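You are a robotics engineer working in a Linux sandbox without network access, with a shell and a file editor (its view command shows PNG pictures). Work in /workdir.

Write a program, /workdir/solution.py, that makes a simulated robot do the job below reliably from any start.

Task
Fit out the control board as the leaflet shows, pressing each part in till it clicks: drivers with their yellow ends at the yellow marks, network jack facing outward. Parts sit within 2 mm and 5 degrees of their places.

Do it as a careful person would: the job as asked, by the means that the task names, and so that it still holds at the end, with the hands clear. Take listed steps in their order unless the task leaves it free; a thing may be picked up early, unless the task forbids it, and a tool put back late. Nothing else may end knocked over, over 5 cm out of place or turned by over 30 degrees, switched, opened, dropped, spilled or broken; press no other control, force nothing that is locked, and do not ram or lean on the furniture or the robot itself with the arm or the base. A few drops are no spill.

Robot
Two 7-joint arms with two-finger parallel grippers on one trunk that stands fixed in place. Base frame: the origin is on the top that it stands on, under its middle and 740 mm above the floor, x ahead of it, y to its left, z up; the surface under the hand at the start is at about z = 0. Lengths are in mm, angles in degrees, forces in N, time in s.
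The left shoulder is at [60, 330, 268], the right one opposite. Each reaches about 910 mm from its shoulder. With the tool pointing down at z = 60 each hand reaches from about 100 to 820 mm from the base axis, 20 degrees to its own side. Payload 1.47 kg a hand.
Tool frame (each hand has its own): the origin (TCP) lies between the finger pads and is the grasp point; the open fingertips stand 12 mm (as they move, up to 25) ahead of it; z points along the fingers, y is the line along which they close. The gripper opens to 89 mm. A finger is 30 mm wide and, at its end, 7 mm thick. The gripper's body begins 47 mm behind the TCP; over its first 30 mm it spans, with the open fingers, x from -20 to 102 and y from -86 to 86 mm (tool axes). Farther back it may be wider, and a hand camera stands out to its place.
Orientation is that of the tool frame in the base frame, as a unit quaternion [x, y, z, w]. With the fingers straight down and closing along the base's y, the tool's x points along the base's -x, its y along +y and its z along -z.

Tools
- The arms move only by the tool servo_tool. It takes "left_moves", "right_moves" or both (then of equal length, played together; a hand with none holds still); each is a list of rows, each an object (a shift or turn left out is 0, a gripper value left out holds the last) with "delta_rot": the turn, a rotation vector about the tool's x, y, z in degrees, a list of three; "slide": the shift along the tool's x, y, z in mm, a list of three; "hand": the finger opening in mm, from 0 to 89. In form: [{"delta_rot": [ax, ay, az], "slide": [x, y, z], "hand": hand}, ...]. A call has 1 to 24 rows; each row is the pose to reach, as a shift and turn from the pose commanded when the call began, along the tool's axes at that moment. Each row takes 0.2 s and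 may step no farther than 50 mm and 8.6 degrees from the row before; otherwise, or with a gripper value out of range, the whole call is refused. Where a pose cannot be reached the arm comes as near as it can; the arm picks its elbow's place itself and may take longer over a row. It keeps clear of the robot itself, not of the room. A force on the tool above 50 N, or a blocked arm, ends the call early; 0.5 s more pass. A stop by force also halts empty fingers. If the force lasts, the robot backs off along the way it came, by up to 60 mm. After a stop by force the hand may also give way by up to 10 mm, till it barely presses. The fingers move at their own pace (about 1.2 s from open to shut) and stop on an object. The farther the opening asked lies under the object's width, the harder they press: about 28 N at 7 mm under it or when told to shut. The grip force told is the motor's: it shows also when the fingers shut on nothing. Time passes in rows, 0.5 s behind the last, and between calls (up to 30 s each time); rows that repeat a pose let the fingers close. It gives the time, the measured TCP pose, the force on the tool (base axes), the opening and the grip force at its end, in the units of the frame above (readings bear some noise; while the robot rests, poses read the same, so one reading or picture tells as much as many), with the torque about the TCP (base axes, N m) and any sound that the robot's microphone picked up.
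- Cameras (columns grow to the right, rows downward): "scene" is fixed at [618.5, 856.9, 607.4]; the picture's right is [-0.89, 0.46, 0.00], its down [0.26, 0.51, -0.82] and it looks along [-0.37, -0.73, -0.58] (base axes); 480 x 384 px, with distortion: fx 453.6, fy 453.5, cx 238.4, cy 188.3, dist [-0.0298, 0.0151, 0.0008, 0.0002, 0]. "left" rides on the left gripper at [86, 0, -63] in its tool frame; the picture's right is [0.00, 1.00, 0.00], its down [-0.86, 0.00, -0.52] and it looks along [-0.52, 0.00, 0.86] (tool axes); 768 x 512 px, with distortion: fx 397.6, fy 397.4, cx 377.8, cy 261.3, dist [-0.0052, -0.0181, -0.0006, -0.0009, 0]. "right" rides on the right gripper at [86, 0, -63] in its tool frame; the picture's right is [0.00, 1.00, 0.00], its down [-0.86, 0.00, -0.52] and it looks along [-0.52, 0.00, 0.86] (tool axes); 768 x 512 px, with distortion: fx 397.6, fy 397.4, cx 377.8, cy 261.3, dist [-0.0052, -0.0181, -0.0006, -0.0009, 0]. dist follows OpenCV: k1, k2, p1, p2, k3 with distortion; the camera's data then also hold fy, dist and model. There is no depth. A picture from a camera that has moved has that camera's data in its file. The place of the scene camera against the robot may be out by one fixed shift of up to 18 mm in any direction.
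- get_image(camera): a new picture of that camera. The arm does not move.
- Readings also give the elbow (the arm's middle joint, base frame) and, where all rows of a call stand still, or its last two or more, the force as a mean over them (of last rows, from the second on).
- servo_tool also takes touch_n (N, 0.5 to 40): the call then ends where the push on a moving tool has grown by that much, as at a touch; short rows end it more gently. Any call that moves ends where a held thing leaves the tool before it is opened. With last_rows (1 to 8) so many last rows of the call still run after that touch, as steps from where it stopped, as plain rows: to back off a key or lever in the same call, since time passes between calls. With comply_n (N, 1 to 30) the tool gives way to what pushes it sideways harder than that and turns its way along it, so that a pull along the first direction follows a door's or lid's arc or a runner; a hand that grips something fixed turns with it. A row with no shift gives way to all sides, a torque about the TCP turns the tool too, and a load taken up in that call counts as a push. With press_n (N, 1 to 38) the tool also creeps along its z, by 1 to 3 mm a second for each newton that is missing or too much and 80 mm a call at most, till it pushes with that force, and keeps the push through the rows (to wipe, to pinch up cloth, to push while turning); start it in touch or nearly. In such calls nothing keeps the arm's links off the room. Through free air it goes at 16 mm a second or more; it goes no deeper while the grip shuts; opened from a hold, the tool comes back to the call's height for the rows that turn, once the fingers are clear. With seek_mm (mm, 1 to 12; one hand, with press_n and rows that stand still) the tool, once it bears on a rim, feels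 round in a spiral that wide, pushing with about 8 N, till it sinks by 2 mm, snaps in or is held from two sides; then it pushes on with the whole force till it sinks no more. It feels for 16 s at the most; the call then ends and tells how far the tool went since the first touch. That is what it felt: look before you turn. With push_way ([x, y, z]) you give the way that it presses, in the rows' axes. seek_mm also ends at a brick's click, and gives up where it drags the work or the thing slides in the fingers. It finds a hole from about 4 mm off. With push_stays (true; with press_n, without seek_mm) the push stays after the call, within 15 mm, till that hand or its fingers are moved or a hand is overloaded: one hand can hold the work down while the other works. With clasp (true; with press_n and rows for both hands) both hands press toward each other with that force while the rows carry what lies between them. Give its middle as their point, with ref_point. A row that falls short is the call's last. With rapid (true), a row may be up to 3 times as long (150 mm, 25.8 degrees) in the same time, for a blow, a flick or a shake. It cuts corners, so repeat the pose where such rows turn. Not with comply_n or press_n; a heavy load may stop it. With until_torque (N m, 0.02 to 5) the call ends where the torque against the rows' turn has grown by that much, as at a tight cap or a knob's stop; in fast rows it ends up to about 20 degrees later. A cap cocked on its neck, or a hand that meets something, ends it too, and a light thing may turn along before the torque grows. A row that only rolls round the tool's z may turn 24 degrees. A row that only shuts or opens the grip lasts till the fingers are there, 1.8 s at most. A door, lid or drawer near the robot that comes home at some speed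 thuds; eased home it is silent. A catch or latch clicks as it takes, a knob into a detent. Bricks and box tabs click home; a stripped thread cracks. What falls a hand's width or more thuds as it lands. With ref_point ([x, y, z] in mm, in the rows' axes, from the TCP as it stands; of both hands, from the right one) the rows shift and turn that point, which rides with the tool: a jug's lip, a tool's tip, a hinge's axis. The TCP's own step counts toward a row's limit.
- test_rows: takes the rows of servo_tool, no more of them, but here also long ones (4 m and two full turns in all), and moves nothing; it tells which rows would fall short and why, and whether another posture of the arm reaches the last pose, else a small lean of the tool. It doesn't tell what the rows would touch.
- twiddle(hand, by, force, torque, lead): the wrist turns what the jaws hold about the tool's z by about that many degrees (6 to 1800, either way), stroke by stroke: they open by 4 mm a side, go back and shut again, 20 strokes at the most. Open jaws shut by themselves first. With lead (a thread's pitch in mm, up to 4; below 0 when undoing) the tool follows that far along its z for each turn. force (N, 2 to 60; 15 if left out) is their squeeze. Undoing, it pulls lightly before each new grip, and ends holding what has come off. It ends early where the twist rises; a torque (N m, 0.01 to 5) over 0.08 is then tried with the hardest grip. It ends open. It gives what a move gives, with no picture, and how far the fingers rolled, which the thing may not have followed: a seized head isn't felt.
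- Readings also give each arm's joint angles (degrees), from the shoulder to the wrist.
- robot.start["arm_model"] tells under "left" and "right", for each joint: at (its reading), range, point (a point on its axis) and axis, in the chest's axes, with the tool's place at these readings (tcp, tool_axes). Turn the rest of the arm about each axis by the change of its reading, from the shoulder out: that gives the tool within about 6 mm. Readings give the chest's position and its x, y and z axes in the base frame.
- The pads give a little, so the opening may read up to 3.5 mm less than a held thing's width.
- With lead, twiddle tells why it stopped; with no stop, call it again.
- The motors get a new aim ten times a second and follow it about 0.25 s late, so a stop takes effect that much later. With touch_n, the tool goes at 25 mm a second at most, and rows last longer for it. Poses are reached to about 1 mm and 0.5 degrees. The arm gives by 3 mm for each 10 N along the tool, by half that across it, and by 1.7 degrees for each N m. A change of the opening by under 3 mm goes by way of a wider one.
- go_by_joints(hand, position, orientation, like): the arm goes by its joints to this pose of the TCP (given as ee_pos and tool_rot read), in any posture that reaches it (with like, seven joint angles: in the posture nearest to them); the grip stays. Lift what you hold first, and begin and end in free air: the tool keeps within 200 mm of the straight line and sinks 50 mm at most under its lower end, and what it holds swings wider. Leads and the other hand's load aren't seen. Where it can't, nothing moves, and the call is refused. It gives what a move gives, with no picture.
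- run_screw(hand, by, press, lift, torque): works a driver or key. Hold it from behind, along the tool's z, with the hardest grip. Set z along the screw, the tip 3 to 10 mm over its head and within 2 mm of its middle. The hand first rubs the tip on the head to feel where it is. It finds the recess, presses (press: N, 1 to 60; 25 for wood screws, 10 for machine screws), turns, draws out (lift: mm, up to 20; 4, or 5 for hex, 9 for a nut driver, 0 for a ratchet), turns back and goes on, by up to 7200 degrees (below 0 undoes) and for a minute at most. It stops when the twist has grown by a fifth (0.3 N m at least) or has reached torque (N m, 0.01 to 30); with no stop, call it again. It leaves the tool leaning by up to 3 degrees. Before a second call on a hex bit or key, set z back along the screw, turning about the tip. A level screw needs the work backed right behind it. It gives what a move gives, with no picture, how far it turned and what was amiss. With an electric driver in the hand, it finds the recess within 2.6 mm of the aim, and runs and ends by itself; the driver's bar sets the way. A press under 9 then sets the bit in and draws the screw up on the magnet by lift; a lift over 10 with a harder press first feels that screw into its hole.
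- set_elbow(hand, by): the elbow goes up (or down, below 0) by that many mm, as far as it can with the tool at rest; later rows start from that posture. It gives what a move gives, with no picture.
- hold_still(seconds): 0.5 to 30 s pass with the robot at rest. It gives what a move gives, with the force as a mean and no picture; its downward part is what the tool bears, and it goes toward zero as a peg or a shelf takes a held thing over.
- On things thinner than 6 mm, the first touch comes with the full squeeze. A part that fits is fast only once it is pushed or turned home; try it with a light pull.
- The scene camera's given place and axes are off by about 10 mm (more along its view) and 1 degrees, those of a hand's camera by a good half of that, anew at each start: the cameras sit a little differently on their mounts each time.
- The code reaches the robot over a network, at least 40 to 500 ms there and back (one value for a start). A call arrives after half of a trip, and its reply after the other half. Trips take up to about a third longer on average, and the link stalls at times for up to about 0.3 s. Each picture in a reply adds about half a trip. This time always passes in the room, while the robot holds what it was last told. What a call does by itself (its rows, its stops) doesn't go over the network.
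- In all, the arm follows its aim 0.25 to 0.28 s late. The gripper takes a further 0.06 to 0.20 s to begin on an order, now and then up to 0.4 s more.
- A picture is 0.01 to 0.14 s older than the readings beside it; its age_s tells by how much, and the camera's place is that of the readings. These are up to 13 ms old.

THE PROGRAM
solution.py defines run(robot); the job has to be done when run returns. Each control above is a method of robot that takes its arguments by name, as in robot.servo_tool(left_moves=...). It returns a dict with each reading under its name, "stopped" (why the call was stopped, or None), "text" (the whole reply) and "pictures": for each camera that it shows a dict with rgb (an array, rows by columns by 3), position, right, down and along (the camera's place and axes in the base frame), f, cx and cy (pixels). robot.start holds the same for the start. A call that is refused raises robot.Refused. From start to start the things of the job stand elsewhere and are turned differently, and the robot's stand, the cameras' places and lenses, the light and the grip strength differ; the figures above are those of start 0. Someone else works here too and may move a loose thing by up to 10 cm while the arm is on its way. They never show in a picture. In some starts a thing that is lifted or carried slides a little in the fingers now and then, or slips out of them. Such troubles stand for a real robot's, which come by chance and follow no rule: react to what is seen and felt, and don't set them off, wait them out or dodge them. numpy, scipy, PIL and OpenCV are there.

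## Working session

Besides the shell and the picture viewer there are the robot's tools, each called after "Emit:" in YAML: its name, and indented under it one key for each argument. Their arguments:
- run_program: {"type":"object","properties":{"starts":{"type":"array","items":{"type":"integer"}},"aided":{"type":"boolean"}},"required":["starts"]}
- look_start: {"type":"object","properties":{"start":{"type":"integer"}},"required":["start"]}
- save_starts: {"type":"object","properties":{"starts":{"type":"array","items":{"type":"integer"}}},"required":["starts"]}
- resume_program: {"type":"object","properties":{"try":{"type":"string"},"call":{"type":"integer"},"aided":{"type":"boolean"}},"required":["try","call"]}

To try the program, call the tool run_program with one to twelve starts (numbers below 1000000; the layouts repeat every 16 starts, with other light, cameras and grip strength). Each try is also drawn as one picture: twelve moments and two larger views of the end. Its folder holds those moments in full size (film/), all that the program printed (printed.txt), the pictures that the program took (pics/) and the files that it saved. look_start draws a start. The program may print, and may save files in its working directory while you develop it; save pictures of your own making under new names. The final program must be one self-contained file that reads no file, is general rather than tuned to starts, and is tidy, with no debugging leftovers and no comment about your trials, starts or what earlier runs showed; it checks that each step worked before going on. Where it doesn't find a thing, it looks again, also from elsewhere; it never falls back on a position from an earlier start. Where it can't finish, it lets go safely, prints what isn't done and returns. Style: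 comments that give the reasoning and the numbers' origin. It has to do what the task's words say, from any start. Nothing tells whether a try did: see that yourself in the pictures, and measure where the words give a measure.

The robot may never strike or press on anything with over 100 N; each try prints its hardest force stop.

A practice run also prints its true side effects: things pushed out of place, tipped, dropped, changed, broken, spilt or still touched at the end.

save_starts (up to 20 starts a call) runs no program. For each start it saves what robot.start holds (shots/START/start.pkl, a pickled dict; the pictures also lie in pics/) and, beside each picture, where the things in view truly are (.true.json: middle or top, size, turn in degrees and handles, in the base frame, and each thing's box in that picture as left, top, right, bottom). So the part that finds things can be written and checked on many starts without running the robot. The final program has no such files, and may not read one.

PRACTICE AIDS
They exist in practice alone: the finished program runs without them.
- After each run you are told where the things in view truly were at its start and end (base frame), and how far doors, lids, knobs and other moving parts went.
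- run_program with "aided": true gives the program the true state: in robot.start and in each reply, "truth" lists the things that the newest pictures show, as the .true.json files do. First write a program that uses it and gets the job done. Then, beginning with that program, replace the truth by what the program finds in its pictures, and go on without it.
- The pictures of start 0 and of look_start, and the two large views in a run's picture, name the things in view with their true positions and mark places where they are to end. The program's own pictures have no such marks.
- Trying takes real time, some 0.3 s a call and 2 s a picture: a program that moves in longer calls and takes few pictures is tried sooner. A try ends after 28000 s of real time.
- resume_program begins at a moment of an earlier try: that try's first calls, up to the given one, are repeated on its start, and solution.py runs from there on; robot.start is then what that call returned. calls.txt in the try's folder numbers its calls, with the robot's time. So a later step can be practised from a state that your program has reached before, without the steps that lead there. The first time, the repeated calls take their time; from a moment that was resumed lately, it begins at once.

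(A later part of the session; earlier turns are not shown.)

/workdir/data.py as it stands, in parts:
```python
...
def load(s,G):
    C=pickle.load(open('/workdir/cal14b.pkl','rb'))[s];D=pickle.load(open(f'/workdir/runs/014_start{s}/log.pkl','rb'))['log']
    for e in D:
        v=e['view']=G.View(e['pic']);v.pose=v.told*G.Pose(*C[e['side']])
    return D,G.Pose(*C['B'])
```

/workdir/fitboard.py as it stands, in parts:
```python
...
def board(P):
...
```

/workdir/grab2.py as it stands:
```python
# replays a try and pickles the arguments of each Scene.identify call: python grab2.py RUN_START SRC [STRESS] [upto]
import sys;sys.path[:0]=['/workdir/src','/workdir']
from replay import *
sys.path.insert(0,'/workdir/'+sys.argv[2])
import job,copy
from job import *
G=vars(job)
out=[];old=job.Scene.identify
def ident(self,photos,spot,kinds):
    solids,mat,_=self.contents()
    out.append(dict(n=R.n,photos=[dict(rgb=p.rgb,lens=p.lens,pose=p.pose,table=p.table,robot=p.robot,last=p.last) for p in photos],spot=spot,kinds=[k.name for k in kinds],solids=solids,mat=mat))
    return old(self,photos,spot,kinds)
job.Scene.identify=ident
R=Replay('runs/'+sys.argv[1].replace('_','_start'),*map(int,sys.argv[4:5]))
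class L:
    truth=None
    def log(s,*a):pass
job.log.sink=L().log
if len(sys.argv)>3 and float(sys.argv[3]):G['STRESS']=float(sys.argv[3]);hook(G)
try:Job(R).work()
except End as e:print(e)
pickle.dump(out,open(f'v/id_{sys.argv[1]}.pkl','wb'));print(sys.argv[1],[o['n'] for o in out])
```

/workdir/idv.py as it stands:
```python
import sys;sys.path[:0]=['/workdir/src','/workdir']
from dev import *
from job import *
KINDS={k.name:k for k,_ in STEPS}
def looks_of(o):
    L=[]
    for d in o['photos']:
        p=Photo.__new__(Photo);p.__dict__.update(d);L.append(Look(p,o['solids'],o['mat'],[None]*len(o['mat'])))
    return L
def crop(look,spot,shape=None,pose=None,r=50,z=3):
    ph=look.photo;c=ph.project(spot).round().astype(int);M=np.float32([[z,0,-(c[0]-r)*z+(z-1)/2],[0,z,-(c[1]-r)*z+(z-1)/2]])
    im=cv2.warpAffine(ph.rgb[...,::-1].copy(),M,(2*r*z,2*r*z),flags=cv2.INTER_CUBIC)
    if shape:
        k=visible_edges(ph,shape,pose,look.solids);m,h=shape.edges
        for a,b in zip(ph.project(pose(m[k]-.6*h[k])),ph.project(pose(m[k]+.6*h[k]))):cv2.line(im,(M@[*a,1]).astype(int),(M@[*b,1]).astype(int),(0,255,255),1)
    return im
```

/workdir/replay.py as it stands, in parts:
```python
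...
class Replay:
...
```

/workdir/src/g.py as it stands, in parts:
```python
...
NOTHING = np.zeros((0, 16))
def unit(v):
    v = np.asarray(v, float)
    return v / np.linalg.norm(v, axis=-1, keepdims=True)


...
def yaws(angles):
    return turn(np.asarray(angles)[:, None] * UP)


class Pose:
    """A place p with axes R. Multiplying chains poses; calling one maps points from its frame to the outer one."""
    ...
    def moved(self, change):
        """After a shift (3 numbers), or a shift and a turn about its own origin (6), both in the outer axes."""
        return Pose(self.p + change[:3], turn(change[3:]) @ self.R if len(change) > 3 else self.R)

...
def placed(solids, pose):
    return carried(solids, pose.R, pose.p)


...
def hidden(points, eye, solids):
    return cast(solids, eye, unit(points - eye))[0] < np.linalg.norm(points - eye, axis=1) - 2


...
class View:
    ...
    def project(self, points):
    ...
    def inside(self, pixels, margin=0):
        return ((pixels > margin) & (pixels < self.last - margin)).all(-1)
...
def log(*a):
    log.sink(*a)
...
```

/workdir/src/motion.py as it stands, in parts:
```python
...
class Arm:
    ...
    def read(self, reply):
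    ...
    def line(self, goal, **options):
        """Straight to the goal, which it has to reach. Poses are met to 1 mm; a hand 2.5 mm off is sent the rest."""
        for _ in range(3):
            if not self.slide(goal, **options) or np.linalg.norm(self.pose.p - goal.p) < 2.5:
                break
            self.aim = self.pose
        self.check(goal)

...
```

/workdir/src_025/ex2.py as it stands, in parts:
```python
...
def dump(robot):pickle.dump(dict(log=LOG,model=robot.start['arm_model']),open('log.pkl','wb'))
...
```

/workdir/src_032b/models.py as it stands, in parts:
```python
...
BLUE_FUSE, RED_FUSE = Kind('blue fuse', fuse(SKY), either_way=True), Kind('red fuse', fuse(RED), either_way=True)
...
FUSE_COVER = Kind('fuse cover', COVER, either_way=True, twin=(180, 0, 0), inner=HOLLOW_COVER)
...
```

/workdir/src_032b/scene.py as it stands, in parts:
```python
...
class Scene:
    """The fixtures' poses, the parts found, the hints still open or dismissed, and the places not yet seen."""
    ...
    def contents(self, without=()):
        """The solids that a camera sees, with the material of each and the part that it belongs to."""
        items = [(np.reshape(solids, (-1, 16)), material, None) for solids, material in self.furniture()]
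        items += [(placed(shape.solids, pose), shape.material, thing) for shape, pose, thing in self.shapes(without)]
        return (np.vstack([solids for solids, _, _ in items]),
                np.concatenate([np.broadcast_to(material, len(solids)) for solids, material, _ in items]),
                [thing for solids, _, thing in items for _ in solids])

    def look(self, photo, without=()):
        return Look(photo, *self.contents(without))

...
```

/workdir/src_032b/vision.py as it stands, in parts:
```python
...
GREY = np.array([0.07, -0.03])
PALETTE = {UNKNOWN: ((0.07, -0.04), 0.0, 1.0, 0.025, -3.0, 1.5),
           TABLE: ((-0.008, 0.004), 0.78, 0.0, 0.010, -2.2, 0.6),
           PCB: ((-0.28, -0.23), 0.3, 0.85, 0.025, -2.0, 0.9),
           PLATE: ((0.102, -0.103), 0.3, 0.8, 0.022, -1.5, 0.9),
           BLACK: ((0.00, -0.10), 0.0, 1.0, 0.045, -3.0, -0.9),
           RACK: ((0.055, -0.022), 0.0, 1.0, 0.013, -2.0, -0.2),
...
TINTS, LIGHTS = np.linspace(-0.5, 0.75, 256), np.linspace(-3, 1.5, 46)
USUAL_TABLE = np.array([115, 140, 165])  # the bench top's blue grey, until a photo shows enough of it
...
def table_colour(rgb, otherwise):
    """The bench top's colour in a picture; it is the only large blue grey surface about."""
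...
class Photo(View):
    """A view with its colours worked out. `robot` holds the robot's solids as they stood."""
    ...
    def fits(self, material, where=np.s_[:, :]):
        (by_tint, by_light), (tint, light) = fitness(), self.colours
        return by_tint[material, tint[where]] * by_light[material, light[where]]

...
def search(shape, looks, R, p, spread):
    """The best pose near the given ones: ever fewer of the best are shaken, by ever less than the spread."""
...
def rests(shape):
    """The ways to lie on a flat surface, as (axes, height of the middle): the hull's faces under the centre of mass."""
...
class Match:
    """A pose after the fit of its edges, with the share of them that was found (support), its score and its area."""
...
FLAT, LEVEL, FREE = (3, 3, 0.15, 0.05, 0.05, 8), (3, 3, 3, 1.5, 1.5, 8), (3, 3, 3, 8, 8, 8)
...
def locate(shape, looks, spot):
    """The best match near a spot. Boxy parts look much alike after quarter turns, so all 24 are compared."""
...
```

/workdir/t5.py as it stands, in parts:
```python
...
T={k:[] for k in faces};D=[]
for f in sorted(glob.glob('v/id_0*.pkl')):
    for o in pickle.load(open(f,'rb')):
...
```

View /workdir/v/a.png

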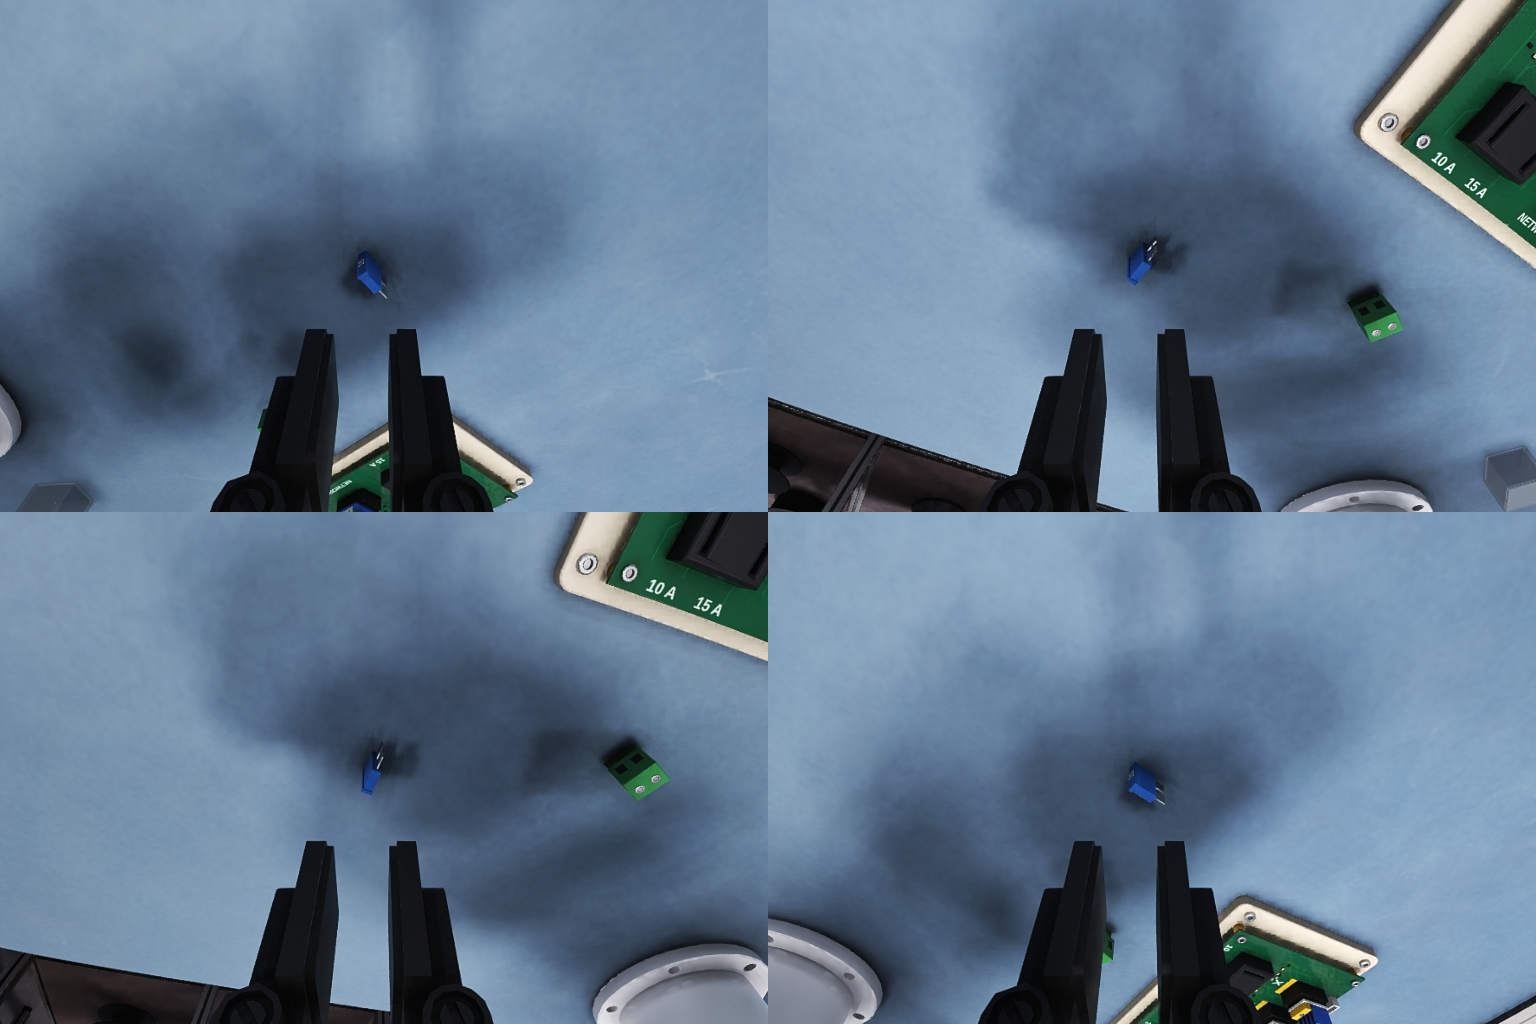

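```bash
cd /workdir && cat > d62.py <<'E'
from idv import *
O=pickle.load(open('v/id_032_62.pkl','rb'));k=BLUE_FUSE;sh=k.shape
print([(r[0][2].round(2),round(r[1],1)) for r in rests(sh)])
ims=[]
for o in O:
    if o['n'] not in (423,473,496,513,519):continue
    L=looks_of(o);best=None
    R=np.array([yaw@ly for ly,h in rests(sh) if abs(ly[2,1])>.9 for yaw in yaws(range(0,360,4))])
    P=search(sh,L,R,np.tile([352,427,9.5],(len(R),1)),(1,1,0,0,0,3));m=Match(sh,L,P,FLAT)
    f=locate(sh,L,o['spot'])
    print(o['n'],o['spot'].round(),'true',m,'\n    found',f)
    ph=L[0].photo;c=ph.project(np.array([352,427,9.5])).astype(int);r,g,b=cv2.split(ph.tones/ph.table+.03);t=r+g+b;s=np.s_[c[1]-3:c[1]+3,c[0]-3:c[0]+3]
    print('    tint',np.median(((r-g)/t)[s]).round(2),np.median(((b-g)/t)[s]).round(2),np.log(np.median(b[s])).round(2),ph.fits(SKY)[s].mean())
    ims.append(np.vstack([crop(l,np.array([352,427,9.5]),sh,p,35,4) for l in L for p in (m.pose,f.pose)]))
cv2.imwrite('v/a.png',np.hstack(ims))
E
python d62.py; cat g1.out
```

```text
[(array([1.  , 0.  , 0.03]), 2.1), (array([0.  , 1.  , 0.03]), 9.3), (array([0., 0., 1.]), 9.5), (array([-0.,  0., -1.]), 9.5), (array([-0.  , -1.  ,  0.03]), 9.3), (array([-1.  ,  0.  ,  0.03]), 2.1)]
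423 [349. 431.   9.] true [358.6 418.9   9.2] [-142.6    0.    88.3] score 122 area 339 support 0.83 
    found [346.3 425.6   1.8] [-159.3  -88.1   -0. ] score 177 area 597 support 0.27
    tint -0.13 0.24 -0.4 0.07569369
473 [348. 432.   9.] true [358.5 418.9   9.3] [-142.    -0.    88.3] score 125 area 324 support 0.81 
    found [347.9 425.7   1.8] [-131.7  -88.1    0. ] score 161 area 572 support 0.25
    tint -0.1 0.19 -0.72 0.15917745
496 [345. 420.   9.] true [358.4 418.8   9.2] [-142.4    0.    88.3] score 171 area 352 support 0.89 
    found [351.4 423.4   1.8] [ 58.9 -88.1  -0. ] score 186 area 583 support 0.39
    tint -0.08 0.15 -1.01 0.3529599
513 [364. 428.   7.] true [358.6 418.8   9.2] [ 37.3  -0.  -88.3] score 112 area 358 support 0.89 
    found [368.  426.1   1.8] [-64.  -88.1  -0. ] score 197 area 576 support 0.16
    tint -0.13 0.22 -0.29 0.11986661
519 [348. 433.   8.] true [358.5 419.1   9.2] [-141.9    0.    88.3] score 106 area 323 support 0.85 
    found [369.4 439.5  -5.4] [-149.8   72.   -11.6] score 233 area 446 support 0.46
    tint -0.1 0.19 -0.74 0.17262529
```

View /workdir/v/a.png

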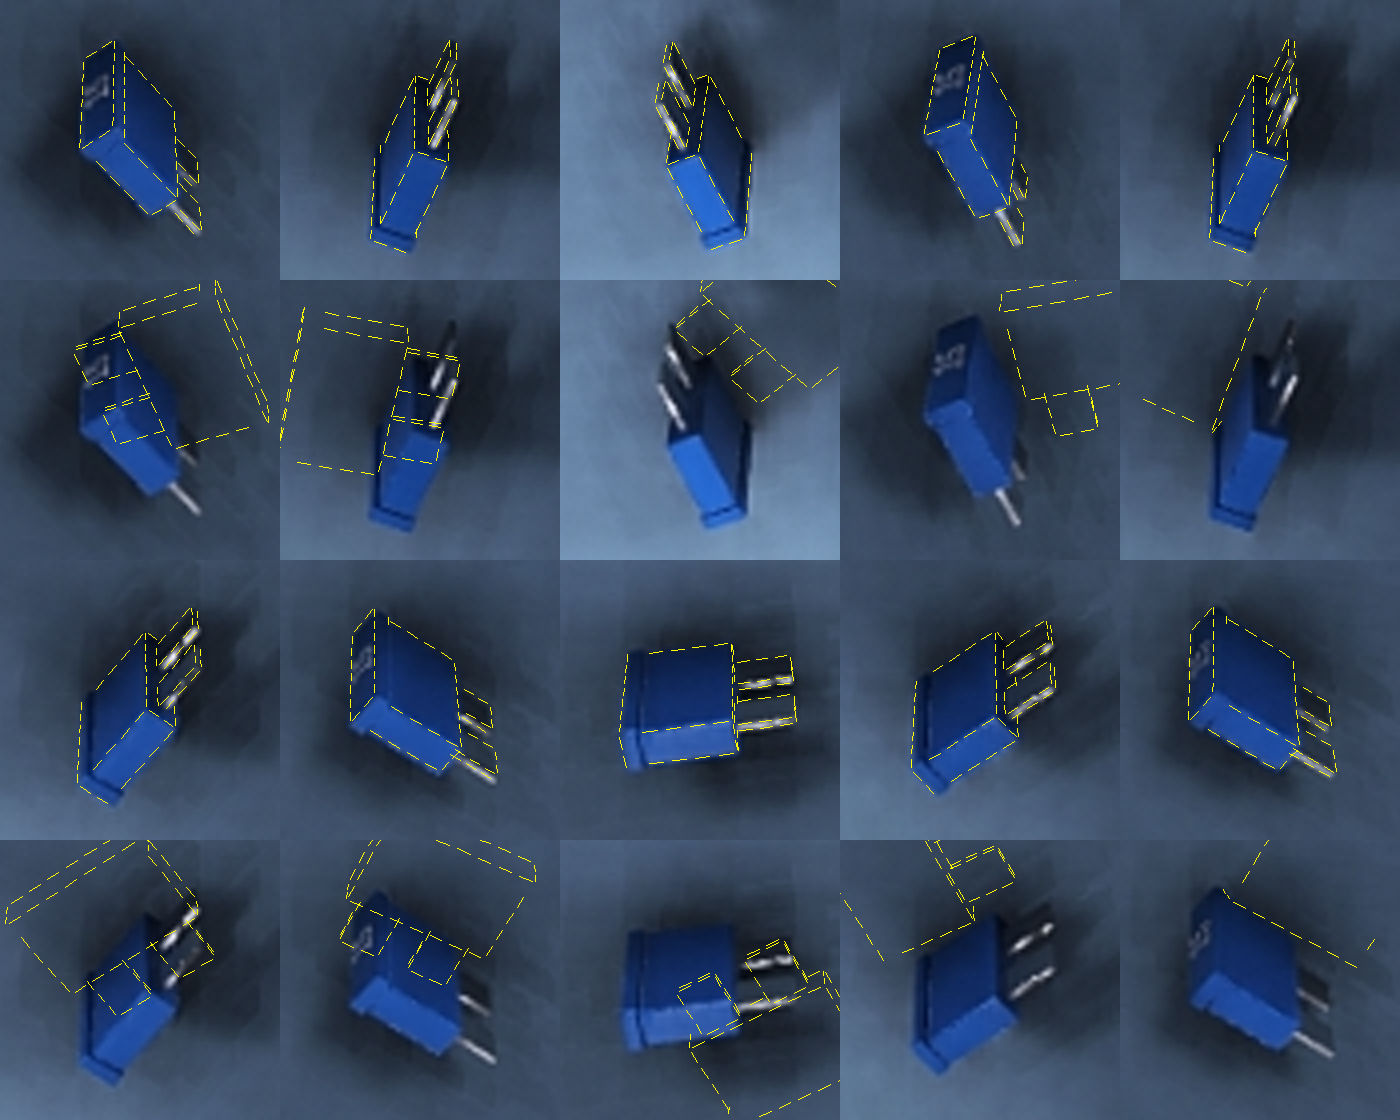

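```bash
cd /workdir && cat g1.out; ls v/id_*.pkl | wc -l; ls v/*.pkl | tr '\n' ' '; ls runs | grep -v "\.png" | wc -l; sed -n 1,60p replay.py
```

```text
15
v/h55.pkl v/id_025_23.pkl v/id_026_33.pkl v/id_026_34.pkl v/id_026_35.pkl v/id_026_36.pkl v/id_026_37.pkl v/id_026_40.pkl v/id_026_42.pkl v/id_026_43.pkl v/id_026_45.pkl v/id_026_46.pkl v/id_032_55.pkl v/id_032_61.pkl v/id_032_62.pkl v/id_032_66.pkl v/net.pkl 111
# python replay.py runs/018_start0 : feeds the recorded replies to the present code in src
import sys;sys.path[:0]=['/workdir/src','/workdir']
from dev import *
class End(BaseException):pass
class Replay:
    class Refused(Exception):pass
    def __init__(s,d,stop=None):
        s.d=d;import glob;s.files=sorted(glob.glob(d+'/pics/*.png'),key=lambda f:int(f.split('/')[-1].split('_')[0]))[3:];s.k=0;s.truth=None;R=pickle.load(open(d+'/rec.pkl','rb'));s.calls=R['calls'];s.n=0;s.t=0;s.start=s.fill(R['start'],0);s.stop=stop or len(s.calls)
    def fill(s,r,n):
        r=dict(r);P={}
        for k,v in r['pictures'].items():
            if n:f=s.files[s.k];s.k+=1;assert k in f
            else:f=f'{s.d}/pics/000_{k}.png'
            P[k]=dict(v,rgb=cv2.imread(f)[...,::-1].copy());s.file=f
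        r['pictures']=P;return r
    def __getattr__(s,name):
        def call(**k):
            if s.n>=s.stop:raise End('end')
            m,kk,r=s.calls[s.n]
            if m!=name or set(k)!=set(kk):raise End(f'diverged at {s.n}: {name} {list(k)} for {m} {list(kk)}')
            s.n+=1
            if isinstance(r,str):raise s.Refused(r)
            s.t=r.get('time',s.t);s.truth=r.get('truth') if name=='get_image' else s.truth;return s.fill(r,s.n)
        return call
def replay(d,stop=None,quiet=0):
    import job;R=Replay(d,stop);job.log.sink=lambda *a:R.n>=quiet and print('%6.1f #%d'%(R.t,R.n),*a);J=job.Job(R)
    try:J.work()
    except End as e:print(e)
    return J
if __name__=='__main__':replay(sys.argv[1],quiet=int(sys.argv[2]) if len(sys.argv)>2 else 0)
```

```bash
cd /workdir && grep -h calibrated runs/032_start62/log.txt | tail -1 | cut -c1-250; cat > tint.py <<'E'
# tints of the parts' materials and of the shadowed bench in the identify photos of all logged runs
from idv import *
import glob,re
from collections import defaultdict
num=lambda s:np.array(re.findall(r'-?\d+\.?\d*(?:e-?\d+)?',s),float)
out=[];done=set()
for d in sorted(glob.glob('runs/0[23]*_start*'),reverse=True):
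    if not os.path.exists(d+'/rec.pkl') or not os.path.exists(d+'/log.txt'):continue
    st=int(d.split('start')[1])
    if st in done:continue
    txt=open(d+'/log.txt').read();cal=re.findall(r'calibrated.*\[(array.*)',txt)
    if not cal:continue
    try:m=num(cal[-1]).reshape(2,6)
    except Exception:continue
    done.add(st);mount=dict(left=Pose().moved(m[0]),right=Pose().moved(m[1]))
    calls=pickle.load(open(d+'/rec.pkl','rb'))['calls']
    F=sorted(glob.glob(d+'/pics/*.png'),key=lambda f:int(f.split('/')[-1].split('_')[0]))[3:];k=0;M={}
    for i,(n,_,r) in enumerate(calls):
        if isinstance(r,dict):
            for c,v in r['pictures'].items():M[i+1]=(F[k],c,v);k+=1
    for n,name,p,e,sc,ar,su in re.findall(r'#(\d+) identify \[[^\]]*\] ([a-z ]+) (\[[^\]]*\]) (\[[^\]]*\]) score (-?\d+) area (\d+) support ([\d.]+)',txt):
        if float(su)<.6 or int(n) not in M:continue
        f,c,v=M[int(n)];rgb=cv2.imread(f)[...,::-1].copy();ph=Photo(dict(v,rgb=rgb),mount[c],table_colour(rgb,USUAL_TABLE),NOTHING)
        sh=KINDS[name].shape;P=Pose(num(p),Rotation.from_euler('ZYX',num(e),degrees=True).as_matrix())
        pts,nor,mat=sh.skin;W=P(pts);ok=((nor@P.R.T*unit(ph.pose.p-W)).sum(1)>.25*np.linalg.norm(nor,axis=1))&~hidden(W+unit(ph.pose.p-W)*-1.6,ph.pose.p,placed(sh.solids,P))
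        if 'fuse' in name and W[:,2].max()>18 and name!='fuse cover':ok&=W[:,2]>14
        px=ph.project(W);ok&=ph.inside(px,2);x,y=(px[ok]+.5).astype(int).T;t,l=ph.colours
        T=np.c_[TINTS[t[y,x]//256],TINTS[t[y,x]%256],LIGHTS[l[y,x]]]
        ring=P(sh.middle)*[1,1,0]+[[r*np.cos(a),r*np.sin(a),0] for r in (22,28,34) for a in np.arange(24)*np.pi/12];q=ph.project(ring);q=q[ph.inside(q,2)];x2,y2=q.astype(int).T
        out.append(dict(start=st,side=c,name=name,T=T,mat=mat[ok],table=ph.table,ring=np.c_[TINTS[t[y2,x2]//256],TINTS[t[y2,x2]%256],LIGHTS[l[y2,x2]]],up=P.R[2,2],z=P(sh.middle)[2]))
pickle.dump(out,open('v/tints.pkl','wb'));print(len(out),len(done))
E
time python tint.py; cat g1.out
```

```text
  44.2 #27 calibrated 10 11 [353.8 219.1  15.6] [-135.1    0.     0. ] [array([ 4.89, -2.06,  4.26, -0.23, -0.16,  0.05]), array([ 5.5 ,  2.15, -2.47, -0.04, -0.57,  0.32])]
470 31
real	0m12.650s
user	0m10.503s
sys	0m1.387s
```

```bash
cd /workdir && cat > tint2.py <<'E'
from idv import *
O=pickle.load(open('v/tints.pkl','rb'))
def px(t):return (np.int32([(t[...,0]+.45)*900,(.45-t[...,1])*900]).T)
im=np.full((800,1100,3),255,np.uint8)
col={SKY:(255,160,0),BLUE:(200,0,0),NAVY:(90,0,90),RED:(0,0,255),GREEN:(0,160,0),SMOKE:(128,128,128),YELLOW:(0,200,220)}
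for o in O:
    for m,c in col.items():
        T=o['T'][o['mat']==m]
        if len(T)>6:
            cv2.circle(im,px(np.median(T,0)),3,c,-1)
            if m==SKY:print(o['start'],o['side'],len(T),np.percentile(T,[20,50,80],axis=0).round(2).T.tolist(),'z%.0f'%o['z'],o['table'].round())
    R=o['ring'];R=R[(np.abs(R[:,:2])<.08).all(1)]
    if len(R)>30 and o['z']<15:cv2.circle(im,px(np.median(R,0)),1,(0,0,0),-1)
for m,c in col.items():
    cv2.line(im,px(GREY),px(np.array(PALETTE[m][0])),c,1)
for k in np.arange(-.4,.8,.1):
    cv2.putText(im,'%.1f'%k,px(np.array([k,-.42])),0,.4,(0,0,0));cv2.putText(im,'%.1f'%k,px(np.array([-.44,k])),0,.4,(0,0,0))
cv2.imwrite('v/a.png',im)
E
python tint2.py | cut -c1-150; cat g1.out
```

```text
68 left 100 [[-0.19, -0.18, -0.13], [0.14, 0.17, 0.17], [-1.0, 0.3, 0.3]] z2 [111. 132. 150.]
68 right 85 [[-0.05, -0.03, -0.01], [0.03, 0.05, 0.08], [0.0, 0.2, 0.2]] z2 [136. 168. 191.]
68 right 84 [[-0.15, -0.14, -0.11], [0.16, 0.18, 0.19], [-0.2, 0.0, 0.0]] z2 [140. 171. 192.]
68 left 115 [[-0.15, -0.13, -0.11], [0.11, 0.13, 0.15], [-0.9, 0.1, 0.1]] z19 [146. 172. 189.]
68 left 55 [[-0.15, -0.14, -0.13], [0.11, 0.13, 0.14], [0.2, 0.2, 0.2]] z14 [139. 165. 185.]
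68 right 85 [[-0.19, -0.18, -0.14], [0.14, 0.15, 0.17], [0.08, 0.2, 0.2]] z2 [137. 170. 195.]
68 left 85 [[-0.16, -0.15, -0.14], [0.13, 0.14, 0.14], [0.28, 0.3, 0.3]] z2 [113. 137. 157.]
67 left 115 [[-0.15, -0.14, -0.09], [0.14, 0.18, 0.2], [-1.0, 0.2, 0.3]] z2 [ 98. 122. 144.]
67 left 24 [[-0.15, -0.14, -0.12], [0.17, 0.19, 0.21], [-0.6, 0.2, 0.3]] z9 [ 97. 121. 141.]
67 left 32 [[-0.15, -0.14, -0.12], [0.19, 0.19, 0.21], [-0.6, -0.2, 0.3]] z9 [ 96. 119. 140.]
66 left 84 [[-0.13, -0.12, -0.1], [0.17, 0.2, 0.2], [-0.1, 0.1, 0.1]] z2 [ 70.  88. 111.]
65 right 115 [[-0.18, -0.13, -0.02], [0.02, 0.08, 0.14], [-1.4, -0.7, 0.22]] z2 [156. 179. 193.]
64 left 100 [[-0.16, -0.15, -0.12], [0.19, 0.21, 0.22], [-0.52, 0.0, 0.1]] z2 [ 92. 120. 144.]
64 left 84 [[-0.12, -0.11, -0.09], [0.16, 0.17, 0.19], [-0.2, -0.1, -0.1]] z2 [105. 136. 160.]
64 left 85 [[-0.16, -0.15, -0.13], [0.17, 0.19, 0.2], [0.18, 0.2, 0.3]] z2 [ 89. 114. 136.]
63 left 115 [[-0.14, -0.12, -0.09], [0.16, 0.2, 0.22], [-1.0, -0.1, 0.0]] z2 [102. 131. 160.]
62 left 84 [[-0.13, -0.12, -0.09], [0.15, 0.17, 0.19], [0.0, 0.1, 0.1]] z2 [102. 126. 153.]
61 left 85 [[-0.16, -0.15, -0.13], [0.17, 0.2, 0.21], [0.3, 0.4, 0.4]] z2 [ 95. 111. 121.]
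60 right 100 [[-0.17, -0.15, -0.11], [0.14, 0.17, 0.18], [-0.8, 0.1, 0.2]] z2 [138. 179. 211.]
55 right 115 [[-0.15, -0.1, -0.06], [0.12, 0.15, 0.18], [-0.6, -0.4, 0.0]] z17 [132. 163. 181.]
55 left 99 [[-0.19, -0.17, -0.13], [0.13, 0.16, 0.17], [-0.7, 0.3, 0.3]] z2 [118. 141. 159.]
55 right 85 [[-0.05, -0.02, -0.01], [0.02, 0.03, 0.07], [0.1, 0.3, 0.3]] z2 [129. 156. 171.]
54 right 115 [[-0.15, -0.07, -0.04], [0.08, 0.1, 0.13], [-0.4, -0.2, 0.1]] z19 [126. 151. 172.]
54 left 10 [[-0.02, 0.01, 0.02], [0.01, 0.01, 0.03], [-1.74, -1.45, -1.3]] z11 [121. 162. 197.]
54 left 115 [[-0.01, -0.01, -0.0], [0.02, 0.02, 0.02], [-0.5, -0.3, -0.2]] z-3 [121. 161. 194.]
53 right 100 [[-0.24, -0.16, -0.14], [0.0, 0.13, 0.21], [-1.3, -0.5, 0.1]] z17 [146. 181. 203.]
57 right 45 [[-0.19, -0.16, -0.08], [0.1, 0.15, 0.17], [-0.52, 0.1, 0.12]] z18 [128. 159. 176.]
56 left 115 [[-0.07, -0.03, -0.01], [0.03, 0.05, 0.1], [-0.6, 0.3, 0.4]] z2 [ 95. 123. 148.]
52 right 115 [[-0.14, -0.12, -0.09], [0.11, 0.12, 0.14], [-0.8, 0.1, 0.1]] z2 [159. 188. 212.]
52 right 100 [[-0.1, -0.08, -0.07], [0.06, 0.08, 0.11], [-0.5, 0.1, 0.2]] z2 [164. 195. 220.]
52 right 84 [[-0.17, -0.15, -0.12], [0.15, 0.17, 0.18], [0.0, 0.1, 0.1]] z2 [155. 184. 207.]
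52 left 115 [[-0.16, -0.14, -0.09], [0.14, 0.18, 0.19], [-0.62, 0.2, 0.3]] z2 [104. 125. 149.]
52 left 84 [[-0.1, -0.08, -0.06], [0.13, 0.16, 0.17], [-0.2, -0.1, -0.1]] z2 [148. 172. 197.]
52 left 85 [[-0.17, -0.16, -0.14], [0.18, 0.2, 0.21], [0.1, 0.2, 0.2]] z2 [100. 117. 138.]
51 left 115 [[-0.16, -0.13, -0.09], [0.13, 0.16, 0.17], [-0.8, 0.2, 0.2]] z2 [104. 136. 167.]
51 left 85 [[-0.06, -0.03, -0.01], [0.06, 0.1, 0.13], [-0.3, -0.1, 0.0]] z2 [123. 161. 194.]
51 left 85 [[-0.15, -0.14, -0.11], [0.14, 0.16, 0.17], [0.1, 0.2, 0.2]] z2 [ 97. 128. 157.]
50 left 84 [[-0.13, -0.12, -0.11], [0.15, 0.19, 0.19], [0.0, 0.1, 0.2]] z2 [ 89. 112. 128.]
50 left 100 [[-0.15, -0.13, -0.11], [0.17, 0.2, 0.22], [-1.0, -0.1, 0.0]] z2 [ 97. 124. 141.]
50 left 85 [[-0.1, -0.08, -0.05], [0.05, 0.09, 0.12], [0.2, 0.3, 0.3]] z2 [ 91. 116. 132.]
50 left 85 [[-0.15, -0.13, -0.11], [0.13, 0.15, 0.16], [0.2, 0.2, 0.3]] z2 [102. 129. 147.]
50 left 84 [[-0.14, -0.13, -0.11], [0.17, 0.2, 0.21], [-0.2, -0.1, 0.0]] z2 [ 86. 110. 128.]
49 left 84 [[-0.15, -0.14, -0.11], [0.17, 0.2, 0.2], [0.0, 0.1, 0.2]] z2 [ 98. 118. 138.]
48 right 85 [[-0.15, -0.14, -0.12], [0.17, 0.2, 0.2], [-0.2, 0.0, 0.0]] z2 [139. 166. 188.]
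48 left 113 [[-0.14, -0.1, -0.0], [0.02, 0.08, 0.13], [-1.6, -1.3, -0.6]] z18 [132. 158. 180.]
48 left 90 [[-0.17, -0.12, -0.08], [0.12, 0.17, 0.19], [-0.7, -0.5, -0.4]] z18 [125. 150. 171.]
59 left 84 [[-0.1, -0.07, -0.03], [0.03, 0.08, 0.11], [0.16, 0.2, 0.3]] z2 [110. 141. 175.]
58 left 98 [[-0.17, -0.15, -0.12], [0.16, 0.2, 0.21], [-0.1, 0.2, 0.3]] z8 [ 86. 109. 131.]
58 right 85 [[-0.14, -0.12, -0.11], [0.12, 0.14, 0.17], [-0.1, 0.1, 0.1]] z2 [141. 176. 200.]
46 left 100 [[-0.13, -0.11, -0.08], [0.14, 0.18, 0.19], [-0.82, 0.1, 0.2]] z2 [113. 138. 158.]
45 left 85 [[-0.1, -0.09, -0.08], [0.11, 0.14, 0.16], [0.2, 0.3, 0.3]] z2 [101. 123. 142.]
43 left 84 [[-0.1, -0.08, -0.04], [0.06, 0.1, 0.13], [0.1, 0.2, 0.3]] z2 [105. 131. 152.]
42 left 98 [[-0.16, -0.14, -0.11], [0.16, 0.2, 0.22], [-0.3, 0.1, 0.1]] z9 [ 94. 110. 119.]
42 right 85 [[-0.11, -0.1, -0.09], [0.11, 0.13, 0.15], [0.0, 0.1, 0.2]] z2 [144. 165. 178.]
40 left 100 [[-0.14, -0.12, -0.08], [0.14, 0.17, 0.19], [-0.82, 0.3, 0.3]] z2 [108. 123. 136.]
37 right 45 [[-0.16, -0.15, -0.1], [0.11, 0.16, 0.21], [-0.4, 0.1, 0.1]] z17 [137. 162. 177.]
37 left 45 [[-0.01, 0.03, 0.04], [-0.01, 0.0, 0.02], [-0.38, 0.2, 0.4]] z17 [136. 168. 188.]
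36 right 84 [[-0.15, -0.14, -0.12], [0.18, 0.19, 0.2], [0.0, 0.1, 0.1]] z2 [137. 173. 202.]
36 right 85 [[-0.15, -0.14, -0.13], [0.15, 0.16, 0.17], [0.1, 0.2, 0.3]] z2 [114. 146. 174.]
35 right 100 [[-0.12, -0.1, -0.07], [0.02, 0.04, 0.1], [-1.2, 0.2, 0.2]] z2 [157. 186. 218.]
34 left 115 [[-0.09, -0.05, -0.02], [0.05, 0.07, 0.12], [-0.9, 0.2, 0.3]] z2 [103. 129. 150.]
33 left 115 [[-0.11, -0.1, -0.07], [0.1, 0.12, 0.14], [-0.9, 0.3, 0.3]] z2 [104. 121. 136.]
33 right 85 [[-0.06, -0.04, -0.02], [0.04, 0.05, 0.09], [0.1, 0.3, 0.3]] z2 [126. 143. 158.]
```

View /workdir/v/a.png

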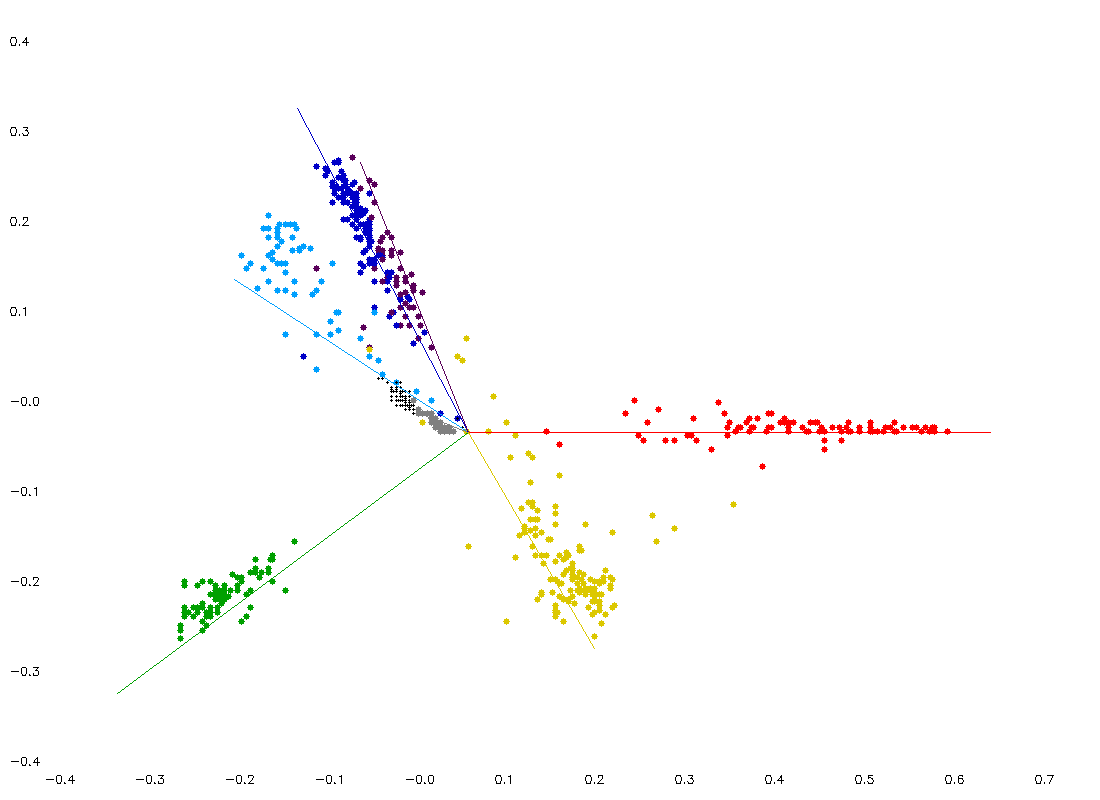

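```bash
cd /workdir && cat > tint3.py <<'E'
from idv import *
O=pickle.load(open('v/tints.pkl','rb'))
R=np.vstack([o['ring'] for o in O if o['z']<15]);R=R[(np.abs(R[:,:2])<.07).all(1)]
for lo,hi in ((-2.5,-1.2),(-1.2,-.8),(-.8,-.4),(-.4,-.15),(-.15,.6)):
    r=R[(R[:,2]>=lo)&(R[:,2]<hi)];print(lo,hi,len(r),np.percentile(r[:,:2],[10,25,50,75,90],axis=0).round(3).T.tolist())
im=np.zeros((28,28));np.add.at(im,(np.int32((.07-R[:,1])/.004902).clip(0,27),np.int32((R[:,0]+.07)/.004902).clip(0,27)),1)
print('    ',' '.join('%3d'%(1000*(-.07+(k+.5)*.004902)) for k in range(4,22)))
for k in range(4,20):print('%4d'%(1000*(.07-(k+.5)*.004902)),' '.join('%3d'%(v/10) for v in im[k,4:22]))
E
python tint3.py; cat g1.out; ls *.py | tr '\n' ' '
```

```text
-2.5 -1.2 294 [[0.0, 0.015, 0.029, 0.044, 0.049], [-0.034, -0.025, -0.015, 0.0, 0.01]]
-1.2 -0.8 467 [[-0.01, -0.005, 0.0, 0.015, 0.029], [-0.02, 0.0, 0.005, 0.015, 0.02]]
-0.8 -0.4 5960 [[-0.01, -0.005, 0.0, 0.005, 0.01], [0.0, 0.005, 0.01, 0.015, 0.025]]
-0.4 -0.15 11873 [[-0.01, -0.005, 0.0, 0.005, 0.005], [0.0, 0.005, 0.005, 0.015, 0.02]]
-0.15 0.6 11327 [[-0.01, -0.005, 0.0, 0.005, 0.01], [-0.01, 0.0, 0.0, 0.005, 0.01]]
     -47 -43 -38 -33 -28 -23 -18 -13  -8  -3   1   5  10  15  20  25  30  35
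  47   0   0   0   0   0   0   0   0   0   0   0   0   0   0   0   0   0   0
  43   0   0   0   0   0   0   0   0   0   0   0   0   0   0   0   0   0   0
  38   0   0   0   0   0   0   0   0   0   0   0   0   0   0   0   0   0   0
  33   0   0   0   0   1   2   3   2   0   0   0   0   0   0   0   0   0   0
  28   0   0   0   0   3   3   5   5   7   4   0   0   0   0   0   0   0   0
  23   0   0   0   0   1   1   6  19  28  22   7   1   0   0   0   0   0   0
  18   0   0   0   0   0   1  11  31  55  54  20   4   0   0   0   0   0   0
  13   0   0   0   0   0   0   6  25  69 104  68  17   2   0   0   0   0   0
   8   0   0   0   0   0   0   2  20  81 186 189  57   8   1   0   0   0   0
   3   0   0   0   0   0   0   1   9  56 205 322 155  38   7   1   0   0   0
  -1   0   0   0   0   0   0   0   2  18 106 215 171  55  10   2   0   0   0
  -5   0   0   0   0   0   0   0   0   2  17  48  86  57  15   3   2   0   0
 -10   0   0   0   0   0   0   0   0   0   2   3  12  26  14   5   3   1   0
 -15   0   0   0   0   0   0   0   0   0   0   0   0   1   3   3   2   2   3
 -20   0   0   0   0   0   0   0   0   0   0   0   0   0   0   0   1   2   4
 -25   0   0   0   0   0   0   0   0   0   0   0   0   0   0   0   0   0   2
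an1.py avg.py avg2.py ba.py ba2.py base.py build.py cal.py cal14.py cal14b.py calls.py cam.py cmp.py col.py col2.py collect.py colplot.py crops.py d2.py d3.py d48.py d49.py d50.py d53.py d55.py d56.py d57.py d62.py d65.py d65b.py data.py dbg.py dev.py e1.py ev.py ex.py ex3.py fitboard.py fitparts.py fp2.py geo.py grab.py grab2.py idv.py lab.py lay.py lg.py lg2.py mc.py mont.py o1.py old_motion.py pic.py rect.py replay.py resume.py show.py solution.py state.py sub.py t1.py t2.py t3.py t4.py t5.py tb.py th.py th2.py th3.py th4.py th5.py tint.py tint2.py tint3.py tm.py tp.py ts.py tv.py x1.py x2.py # notes
```

```bash
cd /workdir; ps aux | grep grab2 | head -3 | cut -c1-150; cat g1.out; python - <<'E'
s=open('grab2.py').read()
s=s.replace("R=Replay(","""H=[];oh=job.Scene.spot_hints
def sh(self,look):
    solids,mat,own=self.contents();p=look.photo
    H.append(dict(n=R.n,photos=[dict(rgb=p.rgb,lens=p.lens,pose=p.pose,table=p.table,robot=p.robot,last=p.last)],solids=solids,mat=mat,own=[o is not None for o in own],board=self.board.p.tolist()+self.board.R.ravel().tolist(),things=[(t.middle,t.shape.radius) for t in self.things if not t.held],truth=R.truth))
    return oh(self,look)
job.Scene.spot_hints=sh
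R=Replay(""")
s+="pickle.dump(H,open(f'v/hn_{sys.argv[1]}.pkl','wb'))\n"
open('grab2.py','w').write(s)
E
df -h /workdir | tail -1; (for s in 60 62 64 54; do python grab2.py 032_$s src_032 0.6; done > g2.out 2>&1 &) ; (for s in 63 67 68 55; do python grab2.py 032_$s src_032 0.6; done > g3.out 2>&1 &); sleep 5; echo
```

```text
agent    10159  0.0  0.0   4320  2676 ?        S    05:58   0:00 grep grab2
end
032_55 [31, 35, 55, 59, 80, 80, 97, 134, 169, 209, 224, 247, 303, 303, 325, 391, 395, 431, 451, 518, 534, 550, 568, 586, 605, 623, 642]
/dev/vda        252G  7.0G   75G   9% /
```

```bash
cd /workdir && cat > dc.py <<'E'
from idv import *
import re,glob
k=FUSE_COVER;ims=[];out=[]
for f in sorted(glob.glob('v/id_0*.pkl')):
    run=f[5:-4];txt=open('runs/'+run.replace('_','_start')+'/log.txt').read()
    for o in pickle.load(open(f,'rb')):
        if 'fuse cover' not in o['kinds']:continue
        m=re.search(r'#%d identify \[[^\]]*\] fuse cover (\[[^\]]*\]) (\[[^\]]*\]) score (-?\d+) area (\d+) support ([\d.]+)'%o['n'],txt)
        if not m or float(m[5])<.5:continue
        t=re.search(r'#%d +TRUE found fuse cover (\[[^\]]*\]) off ([\d.]+) tilt (\d+)/(\d+) yaw (-?\d+)/(-?\d+)'%o['n'],txt)
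        num=lambda s:np.array(re.findall(r'-?\d+\.?\d*',s),float)
        o['pose']=Pose(num(m[1]),Rotation.from_euler('ZYX',num(m[2]),degrees=True).as_matrix());o['run']=run;o['tilt']=int(t[3]) if t else 0
        if t and float(t[2])>3:continue
        print(run,o['n'],o['pose'],t and t.groups()[2:]);out.append(o)
pickle.dump(out,open('v/covers.pkl','wb'))
sel=[o for o in out if (o['run'],o['n']) in (('032_55',431),('032_55',518),('032_55',568),('032_66',387),('032_66',440),('032_61',391),('032_55',451))]
cv2.imwrite('v/a.png',np.hstack([np.vstack([crop(l,o['pose'](k.shape.middle),None,None,62,2) for l in looks_of(o)]) for o in sel]))
E
python dc.py
```

```text
025_23 264 [ 188.4 -102.    -0. ] [128.8   0.    0. ] None
026_33 292 [293.5 -47.9   0. ] [-27.6   0.    0. ] None
026_34 298 [153.9 239.1  25.7] [-47.   0. 180.] None
026_35 426 [434.   92.5  -0.1] [113.2   0.    0. ] None
026_36 292 [510.7 259.3  25.7] [ 80.9   0.  180. ] None
026_37 303 [350.5   4.4  25.6] [ 125.4    0.  -180. ] None
026_40 252 [209.6 190.2  -0. ] [120.7   0.    0. ] None
026_42 361 [292.4 322.2  -0. ] [172.6   0.    0. ] None
026_43 286 [244.6 -78.6   0. ] [-81.5   0.    0. ] None
026_45 251 [385.8  48.4  -0. ] [-153.6    0.     0. ] None
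026_46 300 [108.4 216.6  -0. ] [-170.5    0.     0. ] None
032_55 431 [ 188.  -102.5   25.7] [-50.4   0.  180. ] ('0', '0', '129', '-51')
032_55 451 [340.7 391.1  13.7] [42.6  0.  90. ] ('90', '90', '42', '43')
032_55 518 [409.3 105.8  -0. ] [89.7  0.   0. ] ('180', '180', '90', '90')
032_55 534 [345.3  42.4  25.8] [-179.9    0.  -180. ] ('180', '180', '-180', '-180')
032_55 550 [409.3 106.1  25.7] [-90.   0. 180.] ('180', '180', '-90', '-90')
032_55 568 [345.6  41.4  -0. ] [-60.6   0.    0. ] ('180', '180', '-60', '-61')
032_55 586 [409.  106.5  25.7] [-89.7   0.  180. ] ('180', '180', '-90', '-90')
032_55 605 [345.9  41.8  -0. ] [-60.   0.   0.] None
032_55 623 [408.6 106.2   0. ] [89.7  0.   0. ] ('180', '180', '-90', '90')
032_55 642 [345.7  42.7  -0. ] [0.3 0.  0. ] ('180', '180', '0', '0')
032_61 374 [386.5  48.9  25.7] [ 25.2   0.  180. ] ('0', '0', '-154', '25')
032_61 391 [424.7 190.2  13.6] [157.   0.  90.] ('90', '90', '-23', '157')
032_66 365 [154.5 239.6  25.8] [-46.7   0.  180. ] ('0', '0', '-47', '-47')
032_66 387 [221.5 283.2  25.6] [ 52.3   0.  180. ] ('180', '0', '52', '52')
032_66 440 [396.2  93.3  25.7] [ -89.4    0.  -180. ] ('180', '0', '90', '-89')
032_66 496 [396.5  93.2  25.7] [ 119.9    0.  -180. ] ('180', '180', '120', '120')
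```

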